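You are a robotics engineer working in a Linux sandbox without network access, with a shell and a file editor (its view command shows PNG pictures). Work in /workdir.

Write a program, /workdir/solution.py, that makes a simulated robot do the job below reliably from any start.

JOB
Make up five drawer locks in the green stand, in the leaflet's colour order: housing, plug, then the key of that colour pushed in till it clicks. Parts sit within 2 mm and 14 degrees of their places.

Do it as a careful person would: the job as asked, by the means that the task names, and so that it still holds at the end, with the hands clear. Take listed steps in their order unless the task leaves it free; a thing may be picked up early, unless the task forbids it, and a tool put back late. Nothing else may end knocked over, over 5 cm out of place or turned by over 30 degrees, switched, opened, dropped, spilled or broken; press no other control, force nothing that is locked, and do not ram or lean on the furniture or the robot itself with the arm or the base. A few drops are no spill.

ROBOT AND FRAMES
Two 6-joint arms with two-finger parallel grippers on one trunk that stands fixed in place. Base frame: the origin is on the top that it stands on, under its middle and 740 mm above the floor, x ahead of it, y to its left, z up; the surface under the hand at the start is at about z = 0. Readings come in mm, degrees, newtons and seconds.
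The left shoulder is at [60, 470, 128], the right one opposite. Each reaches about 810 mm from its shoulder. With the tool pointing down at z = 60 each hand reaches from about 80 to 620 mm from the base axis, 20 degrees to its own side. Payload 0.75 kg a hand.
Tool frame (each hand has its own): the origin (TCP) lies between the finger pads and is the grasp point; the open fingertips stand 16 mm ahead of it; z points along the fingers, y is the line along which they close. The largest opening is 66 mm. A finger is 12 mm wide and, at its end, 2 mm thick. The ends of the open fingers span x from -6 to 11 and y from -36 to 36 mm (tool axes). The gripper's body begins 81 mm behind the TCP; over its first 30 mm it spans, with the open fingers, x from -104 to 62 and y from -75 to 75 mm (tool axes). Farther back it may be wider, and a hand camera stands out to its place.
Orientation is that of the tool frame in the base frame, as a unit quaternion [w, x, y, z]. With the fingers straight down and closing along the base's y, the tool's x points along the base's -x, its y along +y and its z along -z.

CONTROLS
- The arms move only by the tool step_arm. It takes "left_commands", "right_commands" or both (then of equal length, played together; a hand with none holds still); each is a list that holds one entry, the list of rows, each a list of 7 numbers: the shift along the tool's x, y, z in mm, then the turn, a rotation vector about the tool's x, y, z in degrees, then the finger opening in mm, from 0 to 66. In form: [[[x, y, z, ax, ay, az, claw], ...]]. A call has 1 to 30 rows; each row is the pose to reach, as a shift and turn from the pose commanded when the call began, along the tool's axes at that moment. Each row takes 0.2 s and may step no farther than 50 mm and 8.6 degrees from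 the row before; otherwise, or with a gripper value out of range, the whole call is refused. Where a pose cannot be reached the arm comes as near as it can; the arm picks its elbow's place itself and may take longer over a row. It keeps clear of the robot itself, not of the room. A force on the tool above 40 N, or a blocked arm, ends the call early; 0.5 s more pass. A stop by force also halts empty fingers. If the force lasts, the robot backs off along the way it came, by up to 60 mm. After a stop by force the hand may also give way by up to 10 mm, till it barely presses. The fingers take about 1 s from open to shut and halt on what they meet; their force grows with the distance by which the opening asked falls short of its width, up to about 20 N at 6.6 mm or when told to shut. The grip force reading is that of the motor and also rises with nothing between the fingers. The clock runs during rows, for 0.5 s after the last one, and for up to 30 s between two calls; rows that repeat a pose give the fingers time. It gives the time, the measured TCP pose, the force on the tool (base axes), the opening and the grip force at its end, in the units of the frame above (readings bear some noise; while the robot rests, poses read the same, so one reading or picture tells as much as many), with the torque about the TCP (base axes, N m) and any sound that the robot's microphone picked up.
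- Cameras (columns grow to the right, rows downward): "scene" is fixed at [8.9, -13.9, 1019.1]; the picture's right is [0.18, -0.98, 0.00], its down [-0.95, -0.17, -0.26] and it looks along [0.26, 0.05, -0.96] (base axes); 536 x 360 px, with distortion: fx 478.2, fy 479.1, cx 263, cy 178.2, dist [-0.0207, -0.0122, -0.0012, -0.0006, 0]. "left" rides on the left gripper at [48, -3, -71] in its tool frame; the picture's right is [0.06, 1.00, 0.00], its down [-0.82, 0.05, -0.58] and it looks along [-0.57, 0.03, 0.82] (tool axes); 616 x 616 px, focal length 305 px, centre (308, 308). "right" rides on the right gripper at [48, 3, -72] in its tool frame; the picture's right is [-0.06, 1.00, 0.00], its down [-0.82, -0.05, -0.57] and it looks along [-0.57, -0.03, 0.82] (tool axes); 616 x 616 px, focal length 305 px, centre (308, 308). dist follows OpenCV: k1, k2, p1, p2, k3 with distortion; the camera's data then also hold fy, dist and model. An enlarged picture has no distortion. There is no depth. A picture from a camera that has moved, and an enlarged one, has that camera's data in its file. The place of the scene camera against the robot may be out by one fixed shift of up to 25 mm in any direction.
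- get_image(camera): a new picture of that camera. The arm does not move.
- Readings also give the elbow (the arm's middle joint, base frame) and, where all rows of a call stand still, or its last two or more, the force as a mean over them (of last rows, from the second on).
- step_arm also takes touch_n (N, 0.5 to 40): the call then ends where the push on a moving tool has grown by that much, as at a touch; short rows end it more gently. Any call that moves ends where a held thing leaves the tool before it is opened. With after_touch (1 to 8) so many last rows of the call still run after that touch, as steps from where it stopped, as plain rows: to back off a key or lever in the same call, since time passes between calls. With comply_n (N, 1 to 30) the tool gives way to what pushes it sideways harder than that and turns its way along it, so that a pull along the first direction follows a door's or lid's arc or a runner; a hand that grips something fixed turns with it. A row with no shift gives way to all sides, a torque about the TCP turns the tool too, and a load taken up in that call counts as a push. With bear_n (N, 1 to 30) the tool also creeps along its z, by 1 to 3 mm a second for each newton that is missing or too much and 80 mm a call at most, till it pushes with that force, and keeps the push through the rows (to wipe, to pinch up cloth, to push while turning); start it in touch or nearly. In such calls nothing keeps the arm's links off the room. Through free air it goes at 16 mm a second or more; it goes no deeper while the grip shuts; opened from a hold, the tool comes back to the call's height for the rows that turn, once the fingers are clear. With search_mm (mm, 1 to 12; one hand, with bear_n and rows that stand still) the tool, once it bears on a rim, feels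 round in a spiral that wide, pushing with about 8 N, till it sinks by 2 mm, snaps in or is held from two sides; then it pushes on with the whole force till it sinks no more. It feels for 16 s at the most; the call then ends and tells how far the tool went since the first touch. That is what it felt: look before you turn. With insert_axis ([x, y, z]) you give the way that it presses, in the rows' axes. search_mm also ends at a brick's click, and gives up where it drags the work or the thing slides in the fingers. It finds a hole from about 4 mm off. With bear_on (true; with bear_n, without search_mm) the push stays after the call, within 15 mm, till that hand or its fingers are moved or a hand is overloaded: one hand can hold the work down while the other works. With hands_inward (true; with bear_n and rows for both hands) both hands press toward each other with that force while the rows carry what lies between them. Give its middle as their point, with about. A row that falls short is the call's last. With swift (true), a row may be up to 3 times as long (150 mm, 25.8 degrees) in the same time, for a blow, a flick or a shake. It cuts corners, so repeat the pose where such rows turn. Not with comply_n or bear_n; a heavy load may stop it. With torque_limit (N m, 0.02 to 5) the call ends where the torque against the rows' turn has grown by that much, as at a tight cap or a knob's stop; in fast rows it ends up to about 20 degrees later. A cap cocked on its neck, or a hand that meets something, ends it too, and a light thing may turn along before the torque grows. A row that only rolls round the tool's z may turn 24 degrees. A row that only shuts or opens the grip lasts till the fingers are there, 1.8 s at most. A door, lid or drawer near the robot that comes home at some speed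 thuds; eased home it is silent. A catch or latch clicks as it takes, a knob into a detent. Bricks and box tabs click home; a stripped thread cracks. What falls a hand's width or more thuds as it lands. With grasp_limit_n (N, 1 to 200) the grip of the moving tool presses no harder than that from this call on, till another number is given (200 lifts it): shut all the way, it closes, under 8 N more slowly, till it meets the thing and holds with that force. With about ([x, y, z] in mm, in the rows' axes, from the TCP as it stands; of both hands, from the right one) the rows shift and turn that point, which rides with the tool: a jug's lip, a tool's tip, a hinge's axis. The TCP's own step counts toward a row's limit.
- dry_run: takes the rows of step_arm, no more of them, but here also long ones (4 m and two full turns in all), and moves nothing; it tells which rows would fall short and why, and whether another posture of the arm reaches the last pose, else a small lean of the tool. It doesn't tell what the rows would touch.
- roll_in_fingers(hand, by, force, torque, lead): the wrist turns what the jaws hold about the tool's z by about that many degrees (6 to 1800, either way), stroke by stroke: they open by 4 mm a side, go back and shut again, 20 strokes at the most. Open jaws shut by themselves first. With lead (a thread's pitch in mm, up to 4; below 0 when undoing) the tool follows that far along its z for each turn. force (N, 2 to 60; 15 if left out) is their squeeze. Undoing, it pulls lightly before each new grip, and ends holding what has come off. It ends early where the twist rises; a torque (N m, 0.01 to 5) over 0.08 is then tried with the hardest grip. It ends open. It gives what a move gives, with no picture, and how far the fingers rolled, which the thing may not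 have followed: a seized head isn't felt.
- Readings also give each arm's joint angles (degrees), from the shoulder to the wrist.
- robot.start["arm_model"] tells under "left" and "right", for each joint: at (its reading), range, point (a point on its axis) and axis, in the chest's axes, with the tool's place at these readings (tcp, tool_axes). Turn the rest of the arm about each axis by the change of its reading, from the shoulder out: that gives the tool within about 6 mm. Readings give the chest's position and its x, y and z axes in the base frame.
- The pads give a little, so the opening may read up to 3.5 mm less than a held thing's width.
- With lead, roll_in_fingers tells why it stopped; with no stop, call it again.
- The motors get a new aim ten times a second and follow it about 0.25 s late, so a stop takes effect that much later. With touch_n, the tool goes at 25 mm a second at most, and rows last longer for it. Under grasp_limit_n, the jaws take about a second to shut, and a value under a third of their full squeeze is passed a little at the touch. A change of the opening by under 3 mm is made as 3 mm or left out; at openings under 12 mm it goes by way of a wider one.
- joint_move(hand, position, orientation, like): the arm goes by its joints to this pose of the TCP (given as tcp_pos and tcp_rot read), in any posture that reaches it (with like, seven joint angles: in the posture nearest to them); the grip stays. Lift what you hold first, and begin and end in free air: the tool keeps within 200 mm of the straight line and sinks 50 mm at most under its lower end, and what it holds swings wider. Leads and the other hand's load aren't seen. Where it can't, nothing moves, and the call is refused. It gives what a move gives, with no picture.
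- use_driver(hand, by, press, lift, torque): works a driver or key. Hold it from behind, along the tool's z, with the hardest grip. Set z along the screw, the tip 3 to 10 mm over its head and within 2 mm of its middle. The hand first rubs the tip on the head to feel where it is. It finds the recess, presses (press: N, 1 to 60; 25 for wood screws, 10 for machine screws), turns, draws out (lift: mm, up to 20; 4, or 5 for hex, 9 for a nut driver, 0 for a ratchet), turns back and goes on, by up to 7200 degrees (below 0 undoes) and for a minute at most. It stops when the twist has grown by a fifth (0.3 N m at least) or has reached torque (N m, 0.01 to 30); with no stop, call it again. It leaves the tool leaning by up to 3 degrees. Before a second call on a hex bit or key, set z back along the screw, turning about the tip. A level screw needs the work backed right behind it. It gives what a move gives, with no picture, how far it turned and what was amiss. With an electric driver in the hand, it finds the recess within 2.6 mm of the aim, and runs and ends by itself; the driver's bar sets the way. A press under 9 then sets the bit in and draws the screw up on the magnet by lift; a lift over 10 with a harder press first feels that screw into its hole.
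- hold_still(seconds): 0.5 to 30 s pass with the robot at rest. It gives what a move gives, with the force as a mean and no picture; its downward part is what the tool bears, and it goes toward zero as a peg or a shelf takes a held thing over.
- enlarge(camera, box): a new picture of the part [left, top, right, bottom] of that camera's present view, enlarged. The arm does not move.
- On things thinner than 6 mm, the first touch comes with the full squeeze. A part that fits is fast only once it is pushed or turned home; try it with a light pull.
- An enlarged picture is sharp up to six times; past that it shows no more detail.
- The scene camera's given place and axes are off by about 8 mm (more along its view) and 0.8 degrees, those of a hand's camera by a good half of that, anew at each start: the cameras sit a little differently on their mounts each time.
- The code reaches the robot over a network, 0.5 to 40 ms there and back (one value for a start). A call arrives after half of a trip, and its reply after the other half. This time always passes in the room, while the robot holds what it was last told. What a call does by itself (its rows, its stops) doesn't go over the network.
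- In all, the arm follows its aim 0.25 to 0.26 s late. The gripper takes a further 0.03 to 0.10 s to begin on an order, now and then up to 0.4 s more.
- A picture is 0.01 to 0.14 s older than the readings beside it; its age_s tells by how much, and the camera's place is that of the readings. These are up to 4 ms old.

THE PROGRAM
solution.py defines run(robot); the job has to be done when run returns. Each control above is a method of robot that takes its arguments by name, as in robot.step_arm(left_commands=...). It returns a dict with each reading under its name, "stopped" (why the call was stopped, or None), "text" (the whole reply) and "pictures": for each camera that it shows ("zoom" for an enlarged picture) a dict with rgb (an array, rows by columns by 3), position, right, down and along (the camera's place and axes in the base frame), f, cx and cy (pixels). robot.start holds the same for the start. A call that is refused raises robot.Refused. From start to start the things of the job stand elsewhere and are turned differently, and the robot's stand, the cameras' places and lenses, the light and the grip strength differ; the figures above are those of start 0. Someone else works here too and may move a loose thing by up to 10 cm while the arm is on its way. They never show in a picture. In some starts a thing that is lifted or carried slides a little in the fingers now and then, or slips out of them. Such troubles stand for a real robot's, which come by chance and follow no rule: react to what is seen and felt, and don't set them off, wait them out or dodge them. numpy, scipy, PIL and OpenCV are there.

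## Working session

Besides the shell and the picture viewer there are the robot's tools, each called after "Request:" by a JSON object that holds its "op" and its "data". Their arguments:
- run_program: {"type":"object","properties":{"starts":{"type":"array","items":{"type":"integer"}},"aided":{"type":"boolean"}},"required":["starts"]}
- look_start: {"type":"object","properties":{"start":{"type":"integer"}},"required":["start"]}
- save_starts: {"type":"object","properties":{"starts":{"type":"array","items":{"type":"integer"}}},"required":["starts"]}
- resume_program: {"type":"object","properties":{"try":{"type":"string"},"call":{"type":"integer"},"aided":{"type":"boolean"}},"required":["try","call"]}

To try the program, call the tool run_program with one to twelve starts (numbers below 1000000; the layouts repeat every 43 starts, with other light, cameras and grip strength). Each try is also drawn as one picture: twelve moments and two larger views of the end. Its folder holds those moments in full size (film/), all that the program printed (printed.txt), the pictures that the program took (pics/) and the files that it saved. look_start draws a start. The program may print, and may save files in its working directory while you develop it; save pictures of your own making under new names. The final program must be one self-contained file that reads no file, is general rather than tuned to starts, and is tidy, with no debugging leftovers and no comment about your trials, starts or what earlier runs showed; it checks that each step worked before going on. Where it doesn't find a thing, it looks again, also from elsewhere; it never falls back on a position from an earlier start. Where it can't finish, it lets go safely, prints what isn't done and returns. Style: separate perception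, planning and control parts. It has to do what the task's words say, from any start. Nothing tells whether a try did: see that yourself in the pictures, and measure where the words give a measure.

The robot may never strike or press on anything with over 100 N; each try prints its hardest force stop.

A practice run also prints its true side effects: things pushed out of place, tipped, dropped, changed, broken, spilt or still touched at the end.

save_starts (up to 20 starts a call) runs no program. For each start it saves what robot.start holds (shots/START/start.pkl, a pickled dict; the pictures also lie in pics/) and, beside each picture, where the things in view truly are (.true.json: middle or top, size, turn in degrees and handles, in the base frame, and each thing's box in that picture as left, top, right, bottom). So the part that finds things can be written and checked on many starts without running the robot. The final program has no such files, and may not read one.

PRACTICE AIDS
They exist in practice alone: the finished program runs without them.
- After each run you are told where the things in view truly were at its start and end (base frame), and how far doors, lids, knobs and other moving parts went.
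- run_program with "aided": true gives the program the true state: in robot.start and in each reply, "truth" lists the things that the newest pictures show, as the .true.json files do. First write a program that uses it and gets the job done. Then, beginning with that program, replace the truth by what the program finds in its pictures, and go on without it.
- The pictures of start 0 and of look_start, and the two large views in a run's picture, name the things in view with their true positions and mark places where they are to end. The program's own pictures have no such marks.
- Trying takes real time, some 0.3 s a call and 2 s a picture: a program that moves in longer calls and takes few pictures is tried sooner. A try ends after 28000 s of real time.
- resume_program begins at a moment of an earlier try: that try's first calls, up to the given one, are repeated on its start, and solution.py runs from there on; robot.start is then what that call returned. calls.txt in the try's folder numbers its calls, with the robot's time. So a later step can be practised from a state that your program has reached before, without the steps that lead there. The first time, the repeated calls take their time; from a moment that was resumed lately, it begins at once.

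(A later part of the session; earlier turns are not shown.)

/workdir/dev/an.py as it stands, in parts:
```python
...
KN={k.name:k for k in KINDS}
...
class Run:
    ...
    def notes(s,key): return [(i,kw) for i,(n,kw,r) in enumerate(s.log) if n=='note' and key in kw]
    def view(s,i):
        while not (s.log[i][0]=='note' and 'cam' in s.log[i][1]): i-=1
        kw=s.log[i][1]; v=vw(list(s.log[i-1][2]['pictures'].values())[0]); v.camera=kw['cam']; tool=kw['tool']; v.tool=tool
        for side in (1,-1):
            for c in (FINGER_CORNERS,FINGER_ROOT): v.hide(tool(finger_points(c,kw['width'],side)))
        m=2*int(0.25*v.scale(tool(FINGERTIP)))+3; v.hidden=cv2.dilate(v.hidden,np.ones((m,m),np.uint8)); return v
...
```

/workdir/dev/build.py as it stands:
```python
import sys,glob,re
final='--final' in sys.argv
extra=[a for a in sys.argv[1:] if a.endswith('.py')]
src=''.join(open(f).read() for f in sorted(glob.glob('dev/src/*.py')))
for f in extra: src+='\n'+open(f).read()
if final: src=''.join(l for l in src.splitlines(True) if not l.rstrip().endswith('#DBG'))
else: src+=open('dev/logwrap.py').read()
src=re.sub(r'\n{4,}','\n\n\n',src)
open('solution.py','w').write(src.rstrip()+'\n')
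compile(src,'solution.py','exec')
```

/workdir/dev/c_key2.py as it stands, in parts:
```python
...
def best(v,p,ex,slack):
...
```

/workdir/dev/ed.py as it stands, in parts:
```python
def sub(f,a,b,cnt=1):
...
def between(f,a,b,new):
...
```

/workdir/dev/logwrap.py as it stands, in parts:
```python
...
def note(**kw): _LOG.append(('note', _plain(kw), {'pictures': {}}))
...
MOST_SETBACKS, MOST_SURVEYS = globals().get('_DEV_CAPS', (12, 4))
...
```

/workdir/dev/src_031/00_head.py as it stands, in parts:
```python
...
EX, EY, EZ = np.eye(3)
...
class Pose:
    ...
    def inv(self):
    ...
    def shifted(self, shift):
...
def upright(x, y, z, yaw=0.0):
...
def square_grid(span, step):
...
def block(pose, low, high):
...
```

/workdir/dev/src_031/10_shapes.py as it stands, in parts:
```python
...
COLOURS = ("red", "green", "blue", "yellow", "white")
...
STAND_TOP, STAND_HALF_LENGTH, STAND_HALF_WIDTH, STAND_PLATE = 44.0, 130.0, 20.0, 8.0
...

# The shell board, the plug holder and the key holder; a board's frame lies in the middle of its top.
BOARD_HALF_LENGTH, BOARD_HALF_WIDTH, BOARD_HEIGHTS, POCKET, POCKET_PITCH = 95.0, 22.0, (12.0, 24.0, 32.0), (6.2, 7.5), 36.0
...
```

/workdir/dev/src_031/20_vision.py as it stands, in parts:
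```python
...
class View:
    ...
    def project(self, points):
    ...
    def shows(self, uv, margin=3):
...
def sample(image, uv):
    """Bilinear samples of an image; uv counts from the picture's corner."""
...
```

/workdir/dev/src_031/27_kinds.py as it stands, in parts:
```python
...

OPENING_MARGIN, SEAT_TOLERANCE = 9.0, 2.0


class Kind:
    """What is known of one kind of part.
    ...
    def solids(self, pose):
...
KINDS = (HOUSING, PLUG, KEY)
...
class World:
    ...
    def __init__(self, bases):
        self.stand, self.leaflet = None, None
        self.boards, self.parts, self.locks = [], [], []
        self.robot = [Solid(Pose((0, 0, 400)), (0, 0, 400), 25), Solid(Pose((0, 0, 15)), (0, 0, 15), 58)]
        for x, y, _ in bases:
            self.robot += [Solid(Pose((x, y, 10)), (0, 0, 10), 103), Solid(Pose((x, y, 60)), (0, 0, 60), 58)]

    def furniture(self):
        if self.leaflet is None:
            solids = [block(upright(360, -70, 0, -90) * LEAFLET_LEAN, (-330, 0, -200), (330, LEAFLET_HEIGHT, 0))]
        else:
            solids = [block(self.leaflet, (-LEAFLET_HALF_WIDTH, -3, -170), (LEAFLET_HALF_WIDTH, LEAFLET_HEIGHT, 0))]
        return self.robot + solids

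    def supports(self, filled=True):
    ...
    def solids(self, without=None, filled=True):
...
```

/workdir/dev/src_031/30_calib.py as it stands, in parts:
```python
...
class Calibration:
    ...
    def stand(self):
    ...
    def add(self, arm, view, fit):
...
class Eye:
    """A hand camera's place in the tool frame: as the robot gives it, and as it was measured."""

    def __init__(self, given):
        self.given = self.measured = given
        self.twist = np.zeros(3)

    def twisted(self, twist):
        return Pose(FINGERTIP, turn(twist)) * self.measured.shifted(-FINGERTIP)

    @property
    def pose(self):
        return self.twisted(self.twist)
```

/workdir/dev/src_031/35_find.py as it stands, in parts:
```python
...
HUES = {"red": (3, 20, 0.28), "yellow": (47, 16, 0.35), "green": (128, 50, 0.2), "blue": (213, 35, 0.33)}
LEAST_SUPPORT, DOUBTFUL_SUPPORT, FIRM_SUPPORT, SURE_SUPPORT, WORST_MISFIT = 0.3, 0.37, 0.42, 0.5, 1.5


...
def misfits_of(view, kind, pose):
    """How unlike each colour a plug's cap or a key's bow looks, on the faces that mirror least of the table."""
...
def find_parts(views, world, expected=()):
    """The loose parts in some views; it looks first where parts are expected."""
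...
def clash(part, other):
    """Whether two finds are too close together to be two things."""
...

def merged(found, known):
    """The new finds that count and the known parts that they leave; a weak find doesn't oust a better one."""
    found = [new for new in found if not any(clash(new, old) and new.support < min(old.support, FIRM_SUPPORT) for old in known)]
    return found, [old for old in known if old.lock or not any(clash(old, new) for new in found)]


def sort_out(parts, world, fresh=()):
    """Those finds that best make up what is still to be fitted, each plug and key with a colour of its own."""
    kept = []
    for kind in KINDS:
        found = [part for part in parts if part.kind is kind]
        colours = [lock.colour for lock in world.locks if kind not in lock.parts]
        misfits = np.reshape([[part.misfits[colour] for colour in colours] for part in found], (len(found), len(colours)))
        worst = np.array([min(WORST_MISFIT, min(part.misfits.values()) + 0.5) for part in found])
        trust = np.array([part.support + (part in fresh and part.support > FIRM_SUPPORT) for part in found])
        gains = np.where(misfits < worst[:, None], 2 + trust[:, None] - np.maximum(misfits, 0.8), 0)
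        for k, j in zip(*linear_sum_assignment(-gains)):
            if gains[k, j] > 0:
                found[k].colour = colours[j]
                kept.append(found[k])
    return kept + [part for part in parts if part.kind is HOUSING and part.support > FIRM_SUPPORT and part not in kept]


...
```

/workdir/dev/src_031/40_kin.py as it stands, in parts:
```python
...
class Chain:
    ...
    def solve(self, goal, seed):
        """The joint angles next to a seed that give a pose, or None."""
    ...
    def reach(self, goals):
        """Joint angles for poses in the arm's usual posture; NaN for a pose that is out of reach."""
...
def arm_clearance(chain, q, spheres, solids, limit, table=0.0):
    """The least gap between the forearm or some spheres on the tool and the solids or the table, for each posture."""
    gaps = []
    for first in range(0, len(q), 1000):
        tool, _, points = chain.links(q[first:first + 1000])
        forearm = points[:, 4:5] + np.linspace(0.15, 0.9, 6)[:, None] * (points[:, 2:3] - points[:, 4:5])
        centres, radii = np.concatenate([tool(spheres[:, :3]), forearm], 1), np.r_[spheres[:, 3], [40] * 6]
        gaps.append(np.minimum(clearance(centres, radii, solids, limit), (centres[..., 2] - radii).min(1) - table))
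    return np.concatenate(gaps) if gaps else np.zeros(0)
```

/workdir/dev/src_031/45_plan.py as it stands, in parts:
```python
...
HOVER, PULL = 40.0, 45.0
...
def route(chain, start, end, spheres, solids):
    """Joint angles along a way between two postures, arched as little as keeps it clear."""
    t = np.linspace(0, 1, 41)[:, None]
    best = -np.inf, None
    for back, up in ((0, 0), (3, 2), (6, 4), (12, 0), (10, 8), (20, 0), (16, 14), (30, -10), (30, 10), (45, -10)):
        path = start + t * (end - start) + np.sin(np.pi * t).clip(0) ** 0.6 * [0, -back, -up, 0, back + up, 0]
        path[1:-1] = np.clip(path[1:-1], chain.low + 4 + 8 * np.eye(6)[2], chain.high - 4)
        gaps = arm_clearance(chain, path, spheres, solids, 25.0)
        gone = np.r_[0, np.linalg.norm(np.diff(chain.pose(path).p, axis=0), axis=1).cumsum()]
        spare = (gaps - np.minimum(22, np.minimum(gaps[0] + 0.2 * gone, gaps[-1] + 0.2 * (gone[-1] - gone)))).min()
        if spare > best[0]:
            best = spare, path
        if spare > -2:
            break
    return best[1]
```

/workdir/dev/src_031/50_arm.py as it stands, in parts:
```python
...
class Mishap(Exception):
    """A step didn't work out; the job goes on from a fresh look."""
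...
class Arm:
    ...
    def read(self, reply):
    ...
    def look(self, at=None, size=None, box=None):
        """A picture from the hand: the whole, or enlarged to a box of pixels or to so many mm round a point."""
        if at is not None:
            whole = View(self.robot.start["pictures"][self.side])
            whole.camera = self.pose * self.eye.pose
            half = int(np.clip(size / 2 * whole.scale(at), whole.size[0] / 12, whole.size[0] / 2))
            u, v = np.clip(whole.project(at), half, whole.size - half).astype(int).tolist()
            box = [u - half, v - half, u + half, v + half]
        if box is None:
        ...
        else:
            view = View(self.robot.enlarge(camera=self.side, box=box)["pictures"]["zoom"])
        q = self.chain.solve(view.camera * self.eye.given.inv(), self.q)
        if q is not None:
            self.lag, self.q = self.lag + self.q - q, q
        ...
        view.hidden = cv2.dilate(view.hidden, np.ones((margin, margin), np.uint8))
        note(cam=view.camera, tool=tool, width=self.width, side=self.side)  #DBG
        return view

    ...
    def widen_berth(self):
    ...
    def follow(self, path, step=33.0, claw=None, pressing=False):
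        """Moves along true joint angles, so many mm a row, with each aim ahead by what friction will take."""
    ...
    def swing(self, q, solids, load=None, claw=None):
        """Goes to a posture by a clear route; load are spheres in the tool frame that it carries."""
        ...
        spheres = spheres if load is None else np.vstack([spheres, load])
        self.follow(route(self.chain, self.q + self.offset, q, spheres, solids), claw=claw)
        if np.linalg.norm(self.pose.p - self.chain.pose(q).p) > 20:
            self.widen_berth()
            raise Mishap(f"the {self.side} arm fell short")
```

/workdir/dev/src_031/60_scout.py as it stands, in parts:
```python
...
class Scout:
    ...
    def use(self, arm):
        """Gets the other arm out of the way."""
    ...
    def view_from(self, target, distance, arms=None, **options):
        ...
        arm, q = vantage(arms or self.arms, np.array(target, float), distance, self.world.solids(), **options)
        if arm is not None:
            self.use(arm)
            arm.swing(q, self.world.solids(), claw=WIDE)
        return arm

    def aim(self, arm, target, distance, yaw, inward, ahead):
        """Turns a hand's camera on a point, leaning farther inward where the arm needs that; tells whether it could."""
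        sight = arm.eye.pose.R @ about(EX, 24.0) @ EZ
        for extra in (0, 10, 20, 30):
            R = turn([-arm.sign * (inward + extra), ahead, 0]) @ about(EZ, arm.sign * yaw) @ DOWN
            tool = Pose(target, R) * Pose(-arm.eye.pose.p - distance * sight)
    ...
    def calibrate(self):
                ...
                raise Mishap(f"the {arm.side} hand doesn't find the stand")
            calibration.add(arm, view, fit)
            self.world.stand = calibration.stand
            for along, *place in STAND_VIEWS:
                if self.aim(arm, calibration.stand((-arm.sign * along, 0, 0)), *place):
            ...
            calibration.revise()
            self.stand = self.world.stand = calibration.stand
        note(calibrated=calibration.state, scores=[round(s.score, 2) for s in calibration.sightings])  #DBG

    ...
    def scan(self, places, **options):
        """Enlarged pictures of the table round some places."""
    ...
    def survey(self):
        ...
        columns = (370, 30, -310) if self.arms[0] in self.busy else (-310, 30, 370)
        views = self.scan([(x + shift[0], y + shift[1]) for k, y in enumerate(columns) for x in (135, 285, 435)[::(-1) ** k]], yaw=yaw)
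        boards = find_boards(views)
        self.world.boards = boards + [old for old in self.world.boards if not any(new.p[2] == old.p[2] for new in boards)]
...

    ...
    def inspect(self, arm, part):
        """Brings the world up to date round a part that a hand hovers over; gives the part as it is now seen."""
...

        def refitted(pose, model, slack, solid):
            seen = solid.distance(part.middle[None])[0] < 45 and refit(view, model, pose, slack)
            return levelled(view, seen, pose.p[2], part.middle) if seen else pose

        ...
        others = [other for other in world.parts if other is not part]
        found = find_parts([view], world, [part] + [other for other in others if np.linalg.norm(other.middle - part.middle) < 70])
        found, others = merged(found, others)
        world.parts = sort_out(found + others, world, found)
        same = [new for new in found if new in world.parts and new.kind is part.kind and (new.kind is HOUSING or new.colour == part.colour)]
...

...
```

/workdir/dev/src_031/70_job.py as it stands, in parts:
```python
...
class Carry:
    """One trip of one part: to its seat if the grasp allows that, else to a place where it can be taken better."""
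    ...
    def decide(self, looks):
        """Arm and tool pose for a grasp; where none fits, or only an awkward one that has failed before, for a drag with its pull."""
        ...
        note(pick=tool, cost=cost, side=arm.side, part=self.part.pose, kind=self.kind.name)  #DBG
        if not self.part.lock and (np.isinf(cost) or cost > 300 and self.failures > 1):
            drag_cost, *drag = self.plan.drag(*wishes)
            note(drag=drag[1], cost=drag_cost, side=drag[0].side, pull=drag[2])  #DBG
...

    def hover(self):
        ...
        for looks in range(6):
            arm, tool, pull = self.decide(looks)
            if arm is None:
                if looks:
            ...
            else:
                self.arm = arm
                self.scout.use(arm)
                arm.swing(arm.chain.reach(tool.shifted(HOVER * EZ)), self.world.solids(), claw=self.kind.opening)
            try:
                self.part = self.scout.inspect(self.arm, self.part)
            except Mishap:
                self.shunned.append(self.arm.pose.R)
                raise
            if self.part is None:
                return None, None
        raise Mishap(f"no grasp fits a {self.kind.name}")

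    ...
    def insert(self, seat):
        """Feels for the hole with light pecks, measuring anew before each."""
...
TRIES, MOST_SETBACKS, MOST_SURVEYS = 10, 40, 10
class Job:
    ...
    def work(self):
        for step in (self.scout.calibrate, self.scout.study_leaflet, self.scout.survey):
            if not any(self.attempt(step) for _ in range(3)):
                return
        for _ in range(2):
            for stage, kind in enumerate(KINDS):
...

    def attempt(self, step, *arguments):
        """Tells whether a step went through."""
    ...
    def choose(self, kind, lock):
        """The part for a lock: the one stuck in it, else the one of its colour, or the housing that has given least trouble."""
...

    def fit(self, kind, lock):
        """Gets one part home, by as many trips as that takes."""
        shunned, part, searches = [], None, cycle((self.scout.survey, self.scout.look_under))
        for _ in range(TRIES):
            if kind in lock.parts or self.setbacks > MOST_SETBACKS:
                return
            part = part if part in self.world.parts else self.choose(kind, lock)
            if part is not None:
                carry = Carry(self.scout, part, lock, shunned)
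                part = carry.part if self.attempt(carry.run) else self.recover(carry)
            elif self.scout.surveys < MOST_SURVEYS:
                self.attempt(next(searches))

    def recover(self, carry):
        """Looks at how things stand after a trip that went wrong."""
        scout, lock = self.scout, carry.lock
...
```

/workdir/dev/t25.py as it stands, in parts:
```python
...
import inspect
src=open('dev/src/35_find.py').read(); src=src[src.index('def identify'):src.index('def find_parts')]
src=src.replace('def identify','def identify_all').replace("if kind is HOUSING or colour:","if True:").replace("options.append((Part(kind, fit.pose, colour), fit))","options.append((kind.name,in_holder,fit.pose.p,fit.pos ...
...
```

```bash
cd /workdir; export OMP_NUM_THREADS=1 OPENBLAS_NUM_THREADS=1; cat > dev/t47.py <<'E'
from an import *
np.set_printoptions(precision=2,suppress=True,linewidth=200)
def tint(v,stand):
    uv=v.project(stand(square_grid(160,5.0)-44*EZ)); t=np.log(sample(v.rgb,uv[v.shows(uv)])+1.)
    return np.median(t-t.mean(1,keepdims=True),0)
out=[];T=[]
for d in sorted(glob.glob('runs/02[3-4]_*')+glob.glob('runs/031_*')):
    R=Run(d); st=R.notes('calibrated')[0][1]['calibrated']; stand=upright(st[0],st[1],44,st[2]); g={}
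    for i,kw in R.notes('first')+R.notes('cal'):
        side=(kw.get('first') or kw.get('cal'))[0]; g.setdefault(side,[]).append(tint(R.view(i),stand))
    print(d[5:],{s:(a[0],np.abs(a-np.median(a,0)).max().round(2)) for s,a in g.items()}); T+=[a[0] for a in g.values()]
    for i,kw in R.notes('second')+R.notes('held'):
        j=i
        while 'cam' not in R.log[j][1]: j-=1
        side=R.log[j][1]['side']
        k=i
        while 'inspected' not in R.log[k][1]: k-=1
        ins=R.log[k][1]
        if not ins['found'] or kw['score']<.55: continue
        n,c,p,s=min(ins['found'],key=lambda f:np.linalg.norm(f[2].p-ins['inspected'].p))
        if n=='housing' or c is None: continue
        v=R.view(i); pose=kw['second'] if 'second' in kw else v.tool*kw['held']; rgb=v.rgb; row=[]
        for gain in (np.ones(3),np.exp(g[side][0].max()-g[side][0])):
            v.rgb=np.clip(rgb*gain,0,255).astype(np.uint8); m=misfits_of(v,KN[n],pose); row+=[m[c],min(x for k_,x in m.items() if k_!=c)]
        if row[0]<8: out.append((n,c,*row))
print(np.mean(T,0),np.std(T,0))
for n in('plug','key'):
    for c in COLOURS:
        a=np.array([o[2:] for o in out if o[:2]==(n,c)]); print(n,c,len(a),'raw own',np.percentile(a[:,0],[50,95,100]),'other',np.percentile(a[:,1],[0,5]),'| wb own',np.percentile(a[:,2],[50,95,100]),'other',np.percentile(a[:,3],[0,5]))
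E
python3 dev/t47.py
```

```text
023_start10 {'left': (array([ 0.04,  0.05, -0.09]), np.float64(0.0)), 'right': (array([ 0.04,  0.05, -0.09]), np.float64(0.0))}
023_start19 {'left': (array([-0.01,  0.04, -0.03]), np.float64(0.0)), 'right': (array([-0.  ,  0.03, -0.03]), np.float64(0.0))}
023_start2 {'left': (array([-0.02,  0.03, -0.01]), np.float64(0.0)), 'right': (array([ 0.  ,  0.04, -0.04]), np.float64(0.0))}
023_start25 {'left': (array([-0.  ,  0.03, -0.03]), np.float64(0.0)), 'right': (array([ 0.01,  0.03, -0.05]), np.float64(0.0))}
023_start30 {'left': (array([ 0.04,  0.04, -0.08]), np.float64(0.0)), 'right': (array([ 0.04,  0.03, -0.07]), np.float64(0.0))}
023_start5 {'left': (array([ 0.01,  0.04, -0.05]), np.float64(0.0)), 'right': (array([-0.01,  0.03, -0.01]), np.float64(0.0))}
024_start22 {'left': (array([-0.03,  0.04, -0.  ]), np.float64(0.0)), 'right': (array([-0.04,  0.07, -0.02]), np.float64(0.0))}
024_start23 {'left': (array([-0.02,  0.03, -0.02]), np.float64(0.0)), 'right': (array([ 0.02,  0.02, -0.04]), np.float64(0.0))}
024_start24 {'left': (array([ 0.03,  0.06, -0.08]), np.float64(0.0)), 'right': (array([ 0.04,  0.05, -0.1 ]), np.float64(0.0))}
024_start26 {'left': (array([ 0.01,  0.05, -0.06]), np.float64(0.0)), 'right': (array([-0.03,  0.05, -0.02]), np.float64(0.0))}
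024_start27 {'left': (array([ 0.04,  0.03, -0.07]), np.float64(0.0)), 'right': (array([ 0.05,  0.02, -0.08]), np.float64(0.0))}
024_start34 {'left': (array([-0.01,  0.03, -0.02]), np.float64(0.0)), 'right': (array([-0.01,  0.03, -0.02]), np.float64(0.0))}
024_start37 {'left': (array([ 0.05,  0.03, -0.08]), np.float64(0.0)), 'right': (array([ 0.05,  0.03, -0.08]), np.float64(0.0))}
024_start7 {'left': (array([-0.  ,  0.03, -0.03]), np.float64(0.0)), 'right': (array([ 0.01,  0.03, -0.04]), np.float64(0.0))}
031_start11 {'left': (array([-0.  ,  0.03, -0.03]), np.float64(0.0)), 'right': (array([ 0.08,  0.03, -0.11]), np.float64(0.0))}
031_start12 {'left': (array([ 0.04,  0.03, -0.07]), np.float64(0.0)), 'right': (array([-0.04,  0.04, -0.01]), np.float64(0.0))}
031_start14 {'left': (array([ 0.07,  0.03, -0.1 ]), np.float64(0.0)), 'right': (array([ 0.02,  0.03, -0.05]), np.float64(0.01))}
031_start15 {'left': (array([-0.01,  0.04, -0.03]), np.float64(0.0)), 'right': (array([ 0.02,  0.03, -0.05]), np.float64(0.0))}
031_start16 {'left': (array([-0.  ,  0.04, -0.03]), np.float64(0.0)), 'right': (array([ 0.01,  0.04, -0.05]), np.float64(0.0))}
031_start18 {'left': (array([ 0.06,  0.03, -0.1 ]), np.float64(0.01)), 'right': (array([-0.02,  0.04, -0.02]), np.float64(0.0))}
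031_start3 {'left': (array([-0.02,  0.03, -0.01]), np.float64(0.0)), 'right': (array([-0.01,  0.04, -0.03]), np.float64(0.0))}
031_start9 {'left': (array([-0.01,  0.03, -0.02]), np.float64(0.0)), 'right': (array([-0.01,  0.02, -0.01]), np.float64(0.01))}
[ 0.01  0.04 -0.05] [0.03 0.01 0.03]
plug red 91 raw own [0.34 0.42 0.46] other [2.39 2.42] | wb own [0.34 0.42 0.46] other [2.41 2.44]
plug green 86 raw own [0.27 0.33 0.38] other [1.93 2.08] | wb own [0.27 0.33 0.38] other [1.88 2.07]
plug blue 88 raw own [0.38 0.47 0.57] other [1.45 1.53] | wb own [0.38 0.45 0.52] other [1.51 1.57]
plug yellow 111 raw own [0.39 0.47 0.71] other [1.54 1.57] | wb own [0.39 0.47 0.7 ] other [1.59 1.62]
plug white 81 raw own [0.46 0.83 0.94] other [1.42 1.49] | wb own [0.26 0.5  0.64] other [1.56 1.84]
key red 84 raw own [0.33 0.51 0.63] other [1.85 2.31] | wb own [0.33 0.5  0.66] other [1.77 2.33]
key green 95 raw own [0.31 0.54 0.84] other [0.99 1.54] | wb own [0.31 0.54 0.89] other [0.94 1.55]
key blue 86 raw own [0.41 0.69 0.73] other [1.59 1.63] | wb own [0.4  0.63 0.74] other [1.67 1.68]
key yellow 86 raw own [0.37 0.62 0.67] other [1.57 1.59] | wb own [0.37 0.63 0.7 ] other [1.64 1.66]
key white 94 raw own [0.45 0.93 0.99] other [1.44 1.52] | wb own [0.23 0.45 0.54] other [1.68 1.95]
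```

```bash
cd /workdir; export OMP_NUM_THREADS=1 OPENBLAS_NUM_THREADS=1; cat dev/ed.py; python3 - <<'E'
import sys; sys.path.insert(0,'dev')
from ed import *
sub('10_shapes.py','''# The shell board, the plug''','''# The stand is bolted to the bench; in its frame, the back wall, the side wall and the cartons in their corner.
ROOM_BOXES = [((-900, 425, -50), (900, 900, 900)), ((685, -900, -50), (900, 900, 900)), ((375, 295, -50), (685, 425, 95))]

# The shell board, the plug''')
sub('27_kinds.py','''        self.boards, self.parts, self.locks = [], [], []
''','''        self.room, self.boards, self.parts, self.locks = [], [], [], []
''')
sub('27_kinds.py','''        return self.robot + solids
''','''        return self.robot + self.room + solids

    def place_stand(self, stand):
        self.stand, self.room = stand, [block(stand, *box) for box in ROOM_BOXES]

    def all_found(self):
        sure = [part.kind for part in self.parts if part.support > FIRM_SUPPORT]
        return len(self.boards) == len(BOARD_HEIGHTS) and all(sure.count(kind) >= len(self.locks) for kind in KINDS)
''')
sub('27_kinds.py','''OPENING_MARGIN, SEAT_TOLERANCE = 9.0, 2.0
''','''OPENING_MARGIN, SEAT_TOLERANCE = 9.0, 2.0
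# Grades of how well a picture bears out a part, and the colour misfit past which it can't have that colour.
LEAST_SUPPORT, DOUBTFUL_SUPPORT, FIRM_SUPPORT, SURE_SUPPORT, WORST_MISFIT = 0.3, 0.37, 0.42, 0.5, 1.5
''')
sub('35_find.py','''LEAST_SUPPORT, DOUBTFUL_SUPPORT, FIRM_SUPPORT, SURE_SUPPORT, WORST_MISFIT = 0.3, 0.37, 0.42, 0.5, 1.5
''','')
sub('40_kin.py','''        forearm = points[:, 4:5] + np.linspace(0.15, 0.9, 6)[:, None] * (points[:, 2:3] - points[:, 4:5])
        centres, radii = np.concatenate([tool(spheres[:, :3]), forearm], 1), np.r_[spheres[:, 3], [40] * 6]
''','''        forearm = points[:, 4:5] + np.linspace(0.15, 1.0, 7)[:, None] * (points[:, 2:3] - points[:, 4:5])
        centres, radii = np.concatenate([tool(spheres[:, :3]), forearm], 1), np.r_[spheres[:, 3], [40] * 6, 60]
''')
sub('40_kin.py','between the forearm or some','between the elbow, the forearm or some')
sub('30_calib.py','''    """A hand camera's place in the tool frame: as the robot gives it, and as it was measured."""
''','''    """A hand camera's place in the tool frame, as the robot gives it and as it was measured, and its colour gains."""
''')
sub('30_calib.py','''        self.twist = np.zeros(3)

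''','''        self.twist, self.gains = np.zeros(3), np.ones(3)

    def balance(self, view, stand):
        """Sets the gains so that the table round the stand comes out grey."""
        uv = view.project(stand(square_grid(160, 5.0) - STAND_TOP * EZ))
        tone = np.log(sample(view.rgb, uv[view.shows(uv)]) / self.gains + 1.0)
        tint = np.median(tone - tone.mean(1, keepdims=True), 0)
        self.gains = np.exp(tint.max() - tint)

''')
sub('50_arm.py','''        q = self.chain.solve(view.camera * self.eye.given.inv(), self.q)
''','''        view.rgb = cv2.transform(view.rgb, np.diag(self.eye.gains))
        q = self.chain.solve(view.camera * self.eye.given.inv(), self.q)
''')
sub('50_arm.py','width=self.width, side=self.side)','width=self.width, side=self.side, gains=self.eye.gains)')
sub('50_arm.py','''        self.follow(route(self.chain, self.q + self.offset, q, spheres, solids), claw=claw)
        if np.linalg.norm(self.pose.p - self.chain.pose(q).p) > 20:
            self.widen_berth()
            raise Mishap(f"the {self.side} arm fell short")
''','''        try:
            self.follow(route(self.chain, self.q + self.offset, q, spheres, solids), claw=claw)
            if np.linalg.norm(self.pose.p - self.chain.pose(q).p) > 20:
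                raise Mishap(f"the {self.side} arm fell short")
        except Mishap:
            self.widen_berth()
            raise
''')
sub('60_scout.py','''            calibration.add(arm, view, fit)
            self.world.stand = calibration.stand
''','''            arm.eye.balance(view, fit.pose)
            calibration.add(arm, view, fit)
            self.world.place_stand(calibration.stand)
''')
sub('60_scout.py','''            self.stand = self.world.stand = calibration.stand
''','''            self.stand = calibration.stand
            self.world.place_stand(self.stand)
''')
sub('60_scout.py','''        views = self.scan([(x + shift[0], y + shift[1]) for k, y in enumerate(columns) for x in (135, 285, 435)[::(-1) ** k]], yaw=yaw)
''','''        rows = np.linspace(135, self.stand.p[0] + 125, 3)
        views = self.scan([(x + shift[0], y + shift[1]) for k, y in enumerate(columns) for x in rows[::(-1) ** k]], yaw=yaw)
''')
sub('60_scout.py','''        found = find_parts([view], world, [part] + [other for other in others if np.linalg.norm(other.middle - part.middle) < 70])
        found, others = merged(found, others)
''','''        found, others = merged(near(find_parts([view], world, [part] + near(others))), others)
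''')
sub('60_scout.py','''        def refitted(pose, model, slack, solid):
''','''        def near(parts):
            return [other for other in parts if np.linalg.norm(other.middle - part.middle) < 65]

        def refitted(pose, model, slack, solid):
''')
between('35_find.py','def merged(found, known):','def sort_out','''def merged(found, known):
    """The new finds that count and the known parts that they leave; a weak find doesn't oust a better one, least of all an unlike one."""
    def outdoes(new, old):
        alike = new.kind is old.kind and new.misfits.get(old.colour, 0) < WORST_MISFIT
        return new.support >= min(old.support, FIRM_SUPPORT if alike else SURE_SUPPORT + 0.05)

    found = [new for new in found if all(outdoes(new, old) for old in known if clash(new, old))]
    return found, [old for old in known if old.lock or not any(clash(old, new) for new in found)]


''')
E
grep -n "def sort_out" -B4 -A3 dev/src/35_find.py
```

```text
def sub(f,a,b,cnt=1):
    f='dev/src/'+f+'.py'; s=open(f).read(); assert a in s,(f,a); open(f,'w').write(s.replace(a,b,cnt))
def between(f,a,b,new):
    f='dev/src/'+f+'.py'; s=open(f).read(); i=s.index(a); j=s.index(b,i) if b else len(s); open(f,'w').write(s[:i]+new+s[j:])
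300-    found = [new for new in found if not any(clash(new, old) and new.support < min(old.support, FIRM_SUPPORT) for old in known)]
301-    return found, [old for old in known if old.lock or not any(clash(old, new) for new in found)]
302-
303-
304:def sort_out(parts, world, fresh=()):
305-    """Those finds that best make up what is still to be fitted, each plug and key with a colour of its own."""
306-    kept = []
307-    for kind in KINDS:Traceback (most recent call last):
  File "<stdin>", line 3, in <module>
  File "/workdir/dev/ed.py", line 2, in sub
    f='dev/src/'+f+'.py'; s=open(f).read(); assert a in s,(f,a); open(f,'w').write(s.replace(a,b,cnt))
                            ~~~~^^^
FileNotFoundError: [Errno 2] No such file or directory: 'dev/src/10_shapes.py.py'
```

```bash
cd /workdir; export OMP_NUM_THREADS=1 OPENBLAS_NUM_THREADS=1; sed -i "s/f='dev\/src\/'+f+'.py'/f='dev\/src\/'+f.removesuffix('.py')+'.py'/" dev/ed.py; python3 - <<'E'
import sys; sys.path.insert(0,'dev')
from ed import *
sub('10_shapes.py','''# The shell board, the plug''','''# The stand is bolted to the bench; in its frame, the back wall, the side wall and the cartons in their corner.
ROOM_BOXES = [((-900, 425, -50), (900, 900, 900)), ((685, -900, -50), (900, 900, 900)), ((375, 295, -50), (685, 425, 95))]

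# The shell board, the plug''')
sub('27_kinds.py','''        self.boards, self.parts, self.locks = [], [], []
''','''        self.room, self.boards, self.parts, self.locks = [], [], [], []
''')
sub('27_kinds.py','''        return self.robot + solids
''','''        return self.robot + self.room + solids

    def place_stand(self, stand):
        self.stand, self.room = stand, [block(stand, *box) for box in ROOM_BOXES]

    def all_found(self):
        sure = [part.kind for part in self.parts if part.support > FIRM_SUPPORT]
        return len(self.boards) == len(BOARD_HEIGHTS) and all(sure.count(kind) >= len(self.locks) for kind in KINDS)
''')
sub('27_kinds.py','''OPENING_MARGIN, SEAT_TOLERANCE = 9.0, 2.0
''','''OPENING_MARGIN, SEAT_TOLERANCE = 9.0, 2.0
# Grades of how well a picture bears out a part, and the colour misfit past which it can't have that colour.
LEAST_SUPPORT, DOUBTFUL_SUPPORT, FIRM_SUPPORT, SURE_SUPPORT, WORST_MISFIT = 0.3, 0.37, 0.42, 0.5, 1.5
''')
sub('35_find.py','''LEAST_SUPPORT, DOUBTFUL_SUPPORT, FIRM_SUPPORT, SURE_SUPPORT, WORST_MISFIT = 0.3, 0.37, 0.42, 0.5, 1.5
''','')
sub('40_kin.py','''        forearm = points[:, 4:5] + np.linspace(0.15, 0.9, 6)[:, None] * (points[:, 2:3] - points[:, 4:5])
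        centres, radii = np.concatenate([tool(spheres[:, :3]), forearm], 1), np.r_[spheres[:, 3], [40] * 6]
''','''        forearm = points[:, 4:5] + np.linspace(0.15, 1.0, 7)[:, None] * (points[:, 2:3] - points[:, 4:5])
        centres, radii = np.concatenate([tool(spheres[:, :3]), forearm], 1), np.r_[spheres[:, 3], [40] * 6, 60]
''')
sub('40_kin.py','between the forearm or some','between the elbow, the forearm or some')
sub('30_calib.py','''    """A hand camera's place in the tool frame: as the robot gives it, and as it was measured."""
''','''    """A hand camera's place in the tool frame, as the robot gives it and as it was measured, and its colour gains."""
''')
sub('30_calib.py','''        self.twist = np.zeros(3)

''','''        self.twist, self.gains = np.zeros(3), np.ones(3)

    def balance(self, view, stand):
        """Sets the gains so that the table round the stand comes out grey."""
        uv = view.project(stand(square_grid(160, 5.0) - STAND_TOP * EZ))
        tone = np.log(sample(view.rgb, uv[view.shows(uv)]) / self.gains + 1.0)
        tint = np.median(tone - tone.mean(1, keepdims=True), 0)
        self.gains = np.exp(tint.max() - tint)

''')
sub('50_arm.py','''        q = self.chain.solve(view.camera * self.eye.given.inv(), self.q)
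''','''        view.rgb = cv2.transform(view.rgb, np.diag(self.eye.gains))
        q = self.chain.solve(view.camera * self.eye.given.inv(), self.q)
''')
sub('50_arm.py','width=self.width, side=self.side)','width=self.width, side=self.side, gains=self.eye.gains)')
sub('50_arm.py','''        self.follow(route(self.chain, self.q + self.offset, q, spheres, solids), claw=claw)
        if np.linalg.norm(self.pose.p - self.chain.pose(q).p) > 20:
            self.widen_berth()
            raise Mishap(f"the {self.side} arm fell short")
''','''        try:
            self.follow(route(self.chain, self.q + self.offset, q, spheres, solids), claw=claw)
            if np.linalg.norm(self.pose.p - self.chain.pose(q).p) > 20:
                raise Mishap(f"the {self.side} arm fell short")
        except Mishap:
            self.widen_berth()
            raise
''')
sub('60_scout.py','''            calibration.add(arm, view, fit)
            self.world.stand = calibration.stand
''','''            arm.eye.balance(view, fit.pose)
            calibration.add(arm, view, fit)
            self.world.place_stand(calibration.stand)
''')
sub('60_scout.py','''            self.stand = self.world.stand = calibration.stand
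''','''            self.stand = calibration.stand
            self.world.place_stand(self.stand)
''')
sub('60_scout.py','''        views = self.scan([(x + shift[0], y + shift[1]) for k, y in enumerate(columns) for x in (135, 285, 435)[::(-1) ** k]], yaw=yaw)
''','''        rows = np.linspace(135, self.stand.p[0] + 125, 3)
        views = self.scan([(x + shift[0], y + shift[1]) for k, y in enumerate(columns) for x in rows[::(-1) ** k]], yaw=yaw)
''')
sub('60_scout.py','''        found = find_parts([view], world, [part] + [other for other in others if np.linalg.norm(other.middle - part.middle) < 70])
        found, others = merged(found, others)
''','''        found, others = merged(near(find_parts([view], world, [part] + near(others))), others)
''')
sub('60_scout.py','''        def refitted(pose, model, slack, solid):
''','''        def near(parts):
            return [other for other in parts if np.linalg.norm(other.middle - part.middle) < 65]

        def refitted(pose, model, slack, solid):
''')
between('35_find.py','def merged(found, known):','def sort_out','''def merged(found, known):
    """The new finds that count and the known parts that they leave; a weak find doesn't oust a better one, least of all an unlike one."""
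    def outdoes(new, old):
        alike = new.kind is old.kind and new.misfits.get(old.colour, 0) < WORST_MISFIT
        return new.support >= min(old.support, FIRM_SUPPORT if alike else SURE_SUPPORT + 0.05)

    found = [new for new in found if all(outdoes(new, old) for old in known if clash(new, old))]
    return found, [old for old in known if old.lock or not any(clash(old, new) for new in found)]


''')
sub('70_job.py','''        for step in (self.scout.calibrate, self.scout.study_leaflet, self.scout.survey):
            if not any(self.attempt(step) for _ in range(3)):
                return
''','''        for step in (self.scout.calibrate, self.scout.study_leaflet):
            if not any(self.attempt(step) for _ in range(3)):
                return
        while self.scout.surveys < 3 and not self.world.all_found():
            self.attempt(self.scout.survey)
''')
s=open('dev/an.py').read().replace("v.tool=tool\n","v.tool=tool\n        if 'gains' in kw: v.rgb=cv2.transform(v.rgb,np.diag(kw['gains']))\n",1); open('dev/an.py','w').write(s)
E
python3 - <<'E'
import sys; sys.path.insert(0,'/workdir/dev')
from an import *
for d in sorted(glob.glob('runs/02[3-4]_*')+glob.glob('runs/031_*')):
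    R=Run(d); i,kw=R.notes('surveyed')[0]
    print(d[5:],len(kw['boards']),[sum(p[0]==k and p[3]>.42 for p in kw['surveyed']) for k in KN],len(kw['surveyed']),'min',round(min(p[3] for p in kw['surveyed']),2), [(p[0],p[2].p.round(),round(p[3],2)) for p in kw['surveyed'] if p[3]<.5])
E
```

```text
023_start10 3 [np.int64(5), np.int64(5), np.int64(5)] 15 min 0.51 []
023_start19 3 [np.int64(5), np.int64(5), np.int64(5)] 15 min 0.46 [('housing', array([259.,  67.,  12.]), np.float64(0.46)), ('plug', array([445., -51.,  33.]), np.float64(0.47))]
023_start2 3 [np.int64(5), np.int64(5), np.int64(5)] 15 min 0.51 []
023_start25 3 [np.int64(5), np.int64(5), np.int64(5)] 15 min 0.48 [('key', array([ 337., -391.,   59.]), np.float64(0.48))]
023_start30 3 [np.int64(5), np.int64(4), np.int64(5)] 14 min 0.5 []
023_start5 3 [np.int64(5), np.int64(5), np.int64(5)] 15 min 0.48 [('housing', array([129., 134.,  11.]), np.float64(0.48))]
024_start22 3 [np.int64(5), np.int64(5), np.int64(5)] 15 min 0.65 []
024_start23 3 [np.int64(4), np.int64(5), np.int64(5)] 15 min 0.36 [('housing', array([321.,  51.,  19.]), np.float64(0.36))]
024_start24 3 [np.int64(5), np.int64(5), np.int64(5)] 15 min 0.53 []
024_start26 3 [np.int64(5), np.int64(5), np.int64(5)] 15 min 0.43 [('housing', array([ 82., 229.,  11.]), np.float64(0.43))]
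024_start27 3 [np.int64(5), np.int64(5), np.int64(5)] 15 min 0.5 [('housing', array([175., 239.,  24.]), np.float64(0.5))]
024_start34 3 [np.int64(5), np.int64(5), np.int64(5)] 15 min 0.44 [('plug', array([378., 353.,   7.]), np.float64(0.44))]
024_start37 3 [np.int64(5), np.int64(4), np.int64(5)] 14 min 0.44 [('housing', array([311., 160.,  10.]), np.float64(0.44))]
024_start7 3 [np.int64(5), np.int64(5), np.int64(5)] 15 min 0.54 []
031_start11 3 [np.int64(5), np.int64(5), np.int64(5)] 15 min 0.59 []
031_start12 2 [np.int64(5), np.int64(4), 0] 10 min 0.36 [('plug', array([337., 224.,  33.]), np.float64(0.36))]
031_start14 2 [np.int64(5), np.int64(5), np.int64(0)] 11 min 0.32 [('plug', array([412., -29.,  33.]), np.float64(0.45)), ('key', array([ 304., -225.,   11.]), np.float64(0.32))]
031_start15 3 [np.int64(5), np.int64(5), np.int64(5)] 15 min 0.51 []
031_start16 3 [np.int64(6), np.int64(5), np.int64(5)] 16 min 0.42 [('housing', array([337., -70.,  11.]), np.float64(0.42))]
031_start18 2 [np.int64(5), np.int64(5), 0] 10 min 0.66 []
031_start3 3 [np.int64(5), np.int64(5), np.int64(5)] 15 min 0.62 []
031_start9 3 [np.int64(4), np.int64(5), np.int64(5)] 14 min 0.57 []
```

```bash
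cd /workdir; export OMP_NUM_THREADS=1 OPENBLAS_NUM_THREADS=1; python3 - <<'E'
import sys; sys.path.insert(0,'dev')
from ed import *
sub('70_job','''        if not self.part.lock and (np.isinf(cost) or cost > 300 and self.failures > 1):
''','''        if looks and not self.part.lock and (np.isinf(cost) or cost > 300 and self.failures > 1):
''')
sub('70_job','''            arm, tool, pull = self.decide(looks)
''','''            arm, tool, pull = self.decide(looks) if looks or self.part.support > FIRM_SUPPORT else (None, None, None)
''')
sub('70_job','''            else:
                self.arm = arm
                self.scout.use(arm)
                arm.swing(arm.chain.reach(tool.shifted(HOVER * EZ)), self.world.solids(), claw=self.kind.opening)
            try:
                self.part = self.scout.inspect(self.arm, self.part)
            except Mishap:
                self.shunned.append(self.arm.pose.R)
                raise
''','''            try:
                if arm is not None:
                    self.arm = arm
                    self.scout.use(arm)
                    arm.swing(arm.chain.reach(tool.shifted(HOVER * EZ)), self.world.solids(), claw=self.kind.opening)
                self.part = self.scout.inspect(self.arm, self.part)
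            except Mishap:
                self.shunned.append(self.arm.pose.R if tool is None else tool.R)
                raise
''')
between('70_job','    def fit(self, kind, lock):','    def recover','''    def fit(self, kind, lock):
        """Gets one part home, by as many trips as that takes; tries at a doubtful find take turns with searches."""
        shunned, part, searches = [], None, cycle((self.scout.survey, self.scout.look_under))
        for count in range(TRIES):
            if kind in lock.parts or self.setbacks > MOST_SETBACKS:
                return
            part = part if part in self.world.parts else self.choose(kind, lock)
            if part is not None and (part.support > FIRM_SUPPORT or count % 2 == 0):
                carry = Carry(self.scout, part, lock, shunned)
                part = carry.part if self.attempt(carry.run) else self.recover(carry)
            elif self.scout.surveys < MOST_SURVEYS:
                self.attempt(next(searches))
                part = None

''')
sub('45_plan','''    return best[1]
''','''    best[0] > -2 or note(tight=best[0], start=start, end=end)  #DBG
    return best[1]
''')
s=open('dev/logwrap.py').read().replace('(12, 4)','(12, 7)'); open('dev/logwrap.py','w').write(s)
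E
python3 dev/tl.py 031_start3 1330 1560 | cut -c1-420;  python3 dev/tl.py 031_start14 1650 1960 | cut -c1-420; python3 dev/tl.py 031_start18 780 1200 | cut -c1-420
```

```text
saw[kw80/36 kg77/1 kr74/35] 
1336 c571 t694 PICK key r c-7 (280.8 -383.7 59.0) lean3 2nd66(1.0 2.0 -4.2) g(-0.1 0.5 -0.7) STOP stopped in row 5 (right hand): the held thing left the tool; 
1364 !!the right arm was stopped: stopped in row 5 (right hand): the held thing left the tool; the commanded pose is now the measured one 
1441 SURVEY 5 parts 3 boards 
1442 c607 t721 PICK key r c7 (281.2 -382.6 59.0) lean2 S86 saw[kr83/37 kg81/2 kw81/34] 
1461 c609 t741 PICK key r c-4 (282.3 -381.1 59.0) lean2 2nd69(-0.4 -0.8 -2.6) g(-0.6 0.0 -0.3) H66 SEAT c2 H71(0.5 0.0 6.9 0.6 -0.5 0.4) S69 SEAT c2 H70 S67 H73 S67 peck6.3(-1.5 -0.4) <snap> drv-0.5 S59 IN73/76(-1.6 0.2 -3.7 -0.8) 
1559 c657 t793 PICK key r c19 (220.2 -471.2 59.0) lean20 
saw[kw83/37 kg76/1 kr77/35] 
1652 c594 t761 PICK key r c-26 (440.3 -219.6 59.0) lean9 2nd60(0.2 0.7 -0.9) g(-0.3 0.3 -1.4) H72 SEAT c4 <thud> 
1684 !!the right arm was stopped: stopped in row 5 (right hand): the held thing left the tool; the commanded pose is now the measured one 
1759 SURVEY 5 parts 3 boards 
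1760 c631 t790 PICK key l cinf (346.5 -185.3 10.0) lean85 DRAG r c-105 lean0(37.4 25.0) S70 saw[kg58/6] 
1773 c633 t806 PICK key l cinf (345.5 -185.5 3.7) lean89 DRAG r c-112 lean0(37.4 25.0) press(0.7 -0.6 -3.4)11N dr(6.0 5.8 -0.3)8N dr(15.5 12.9 -0.6)7N dr(26.0 18.6 -0.9)6N dr(37.2 21.6 -3.2)3N 
1807 c651 t827 PICK key r c173 (382.7 -163.9 3.7) lean2 S91 saw[kg47/31] 
1820 c653 t832 PICK key r c334 (371.1 -192.9 2.6) lean32 S70 saw[kg77/1] 
1832 c655 t837 PICK key r c369 (371.6 -192.5 2.7) lean28 2nd57(0.0 0.3 0.9) g(0.6 0.3 2.5) H65 REST(124.2 -76.0 3.0) c132 H67 down(0.7 0.3 2.5) 
1869 c676 t864 PICK key l c51 (125.1 -75.9 3.0) lean41 saw[kg76/3] 
1880 c680 t878 PICK key l c40 (122.8 -77.8 2.8) lean43 2nd58(0.0 0.1 -0.1) g(-0.5 0.4 0.3) H61 SEAT c18 H59 S68 H57 S63 peck6.8(-0.4 -0.2) <snap> drv0.2 S56 IN72/77(2.7 0.0 -1.1 1.3) 

785 !!something is in the way of the housing 
1080 SURVEY 9 parts 2 boards 
1081 c317 t375 PICK housing r c193 (423.5 -258.7 11.2) lean14 saw[hy56/2 kg70/69] 
1093 c319 t411 PICK housing r c181 (425.1 -259.1 11.7) lean16 2nd65(-0.3 0.3 -1.0) g(0.7 -0.5 -0.8) H65 REST(204.1 49.7 11.7) c186 H66 down(2.1 2.9 0.6) 
1144 c347 t447 PICK housing l c117 (206.1 52.8 11.7) lean40 saw[hy46/3] 
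1153 c350 t460 PICK housing l c106 (208.8 54.5 12.0) lean43 2nd63(-0.3 0.3 -1.4) g(-0.2 -0.3 0.3) H69 REST(210.0 -180.0 24.0) c105 H69 down(0.3 0.3 -0.5) 
1198 c375 t490 PICK housing r c41 (210.3 -179.8 24.0) lean1 
```

```bash
cd /workdir; export OMP_NUM_THREADS=1 OPENBLAS_NUM_THREADS=1; python3 dev/build.py; cp -r dev/src dev/src_032
```

```text
(no output)
```

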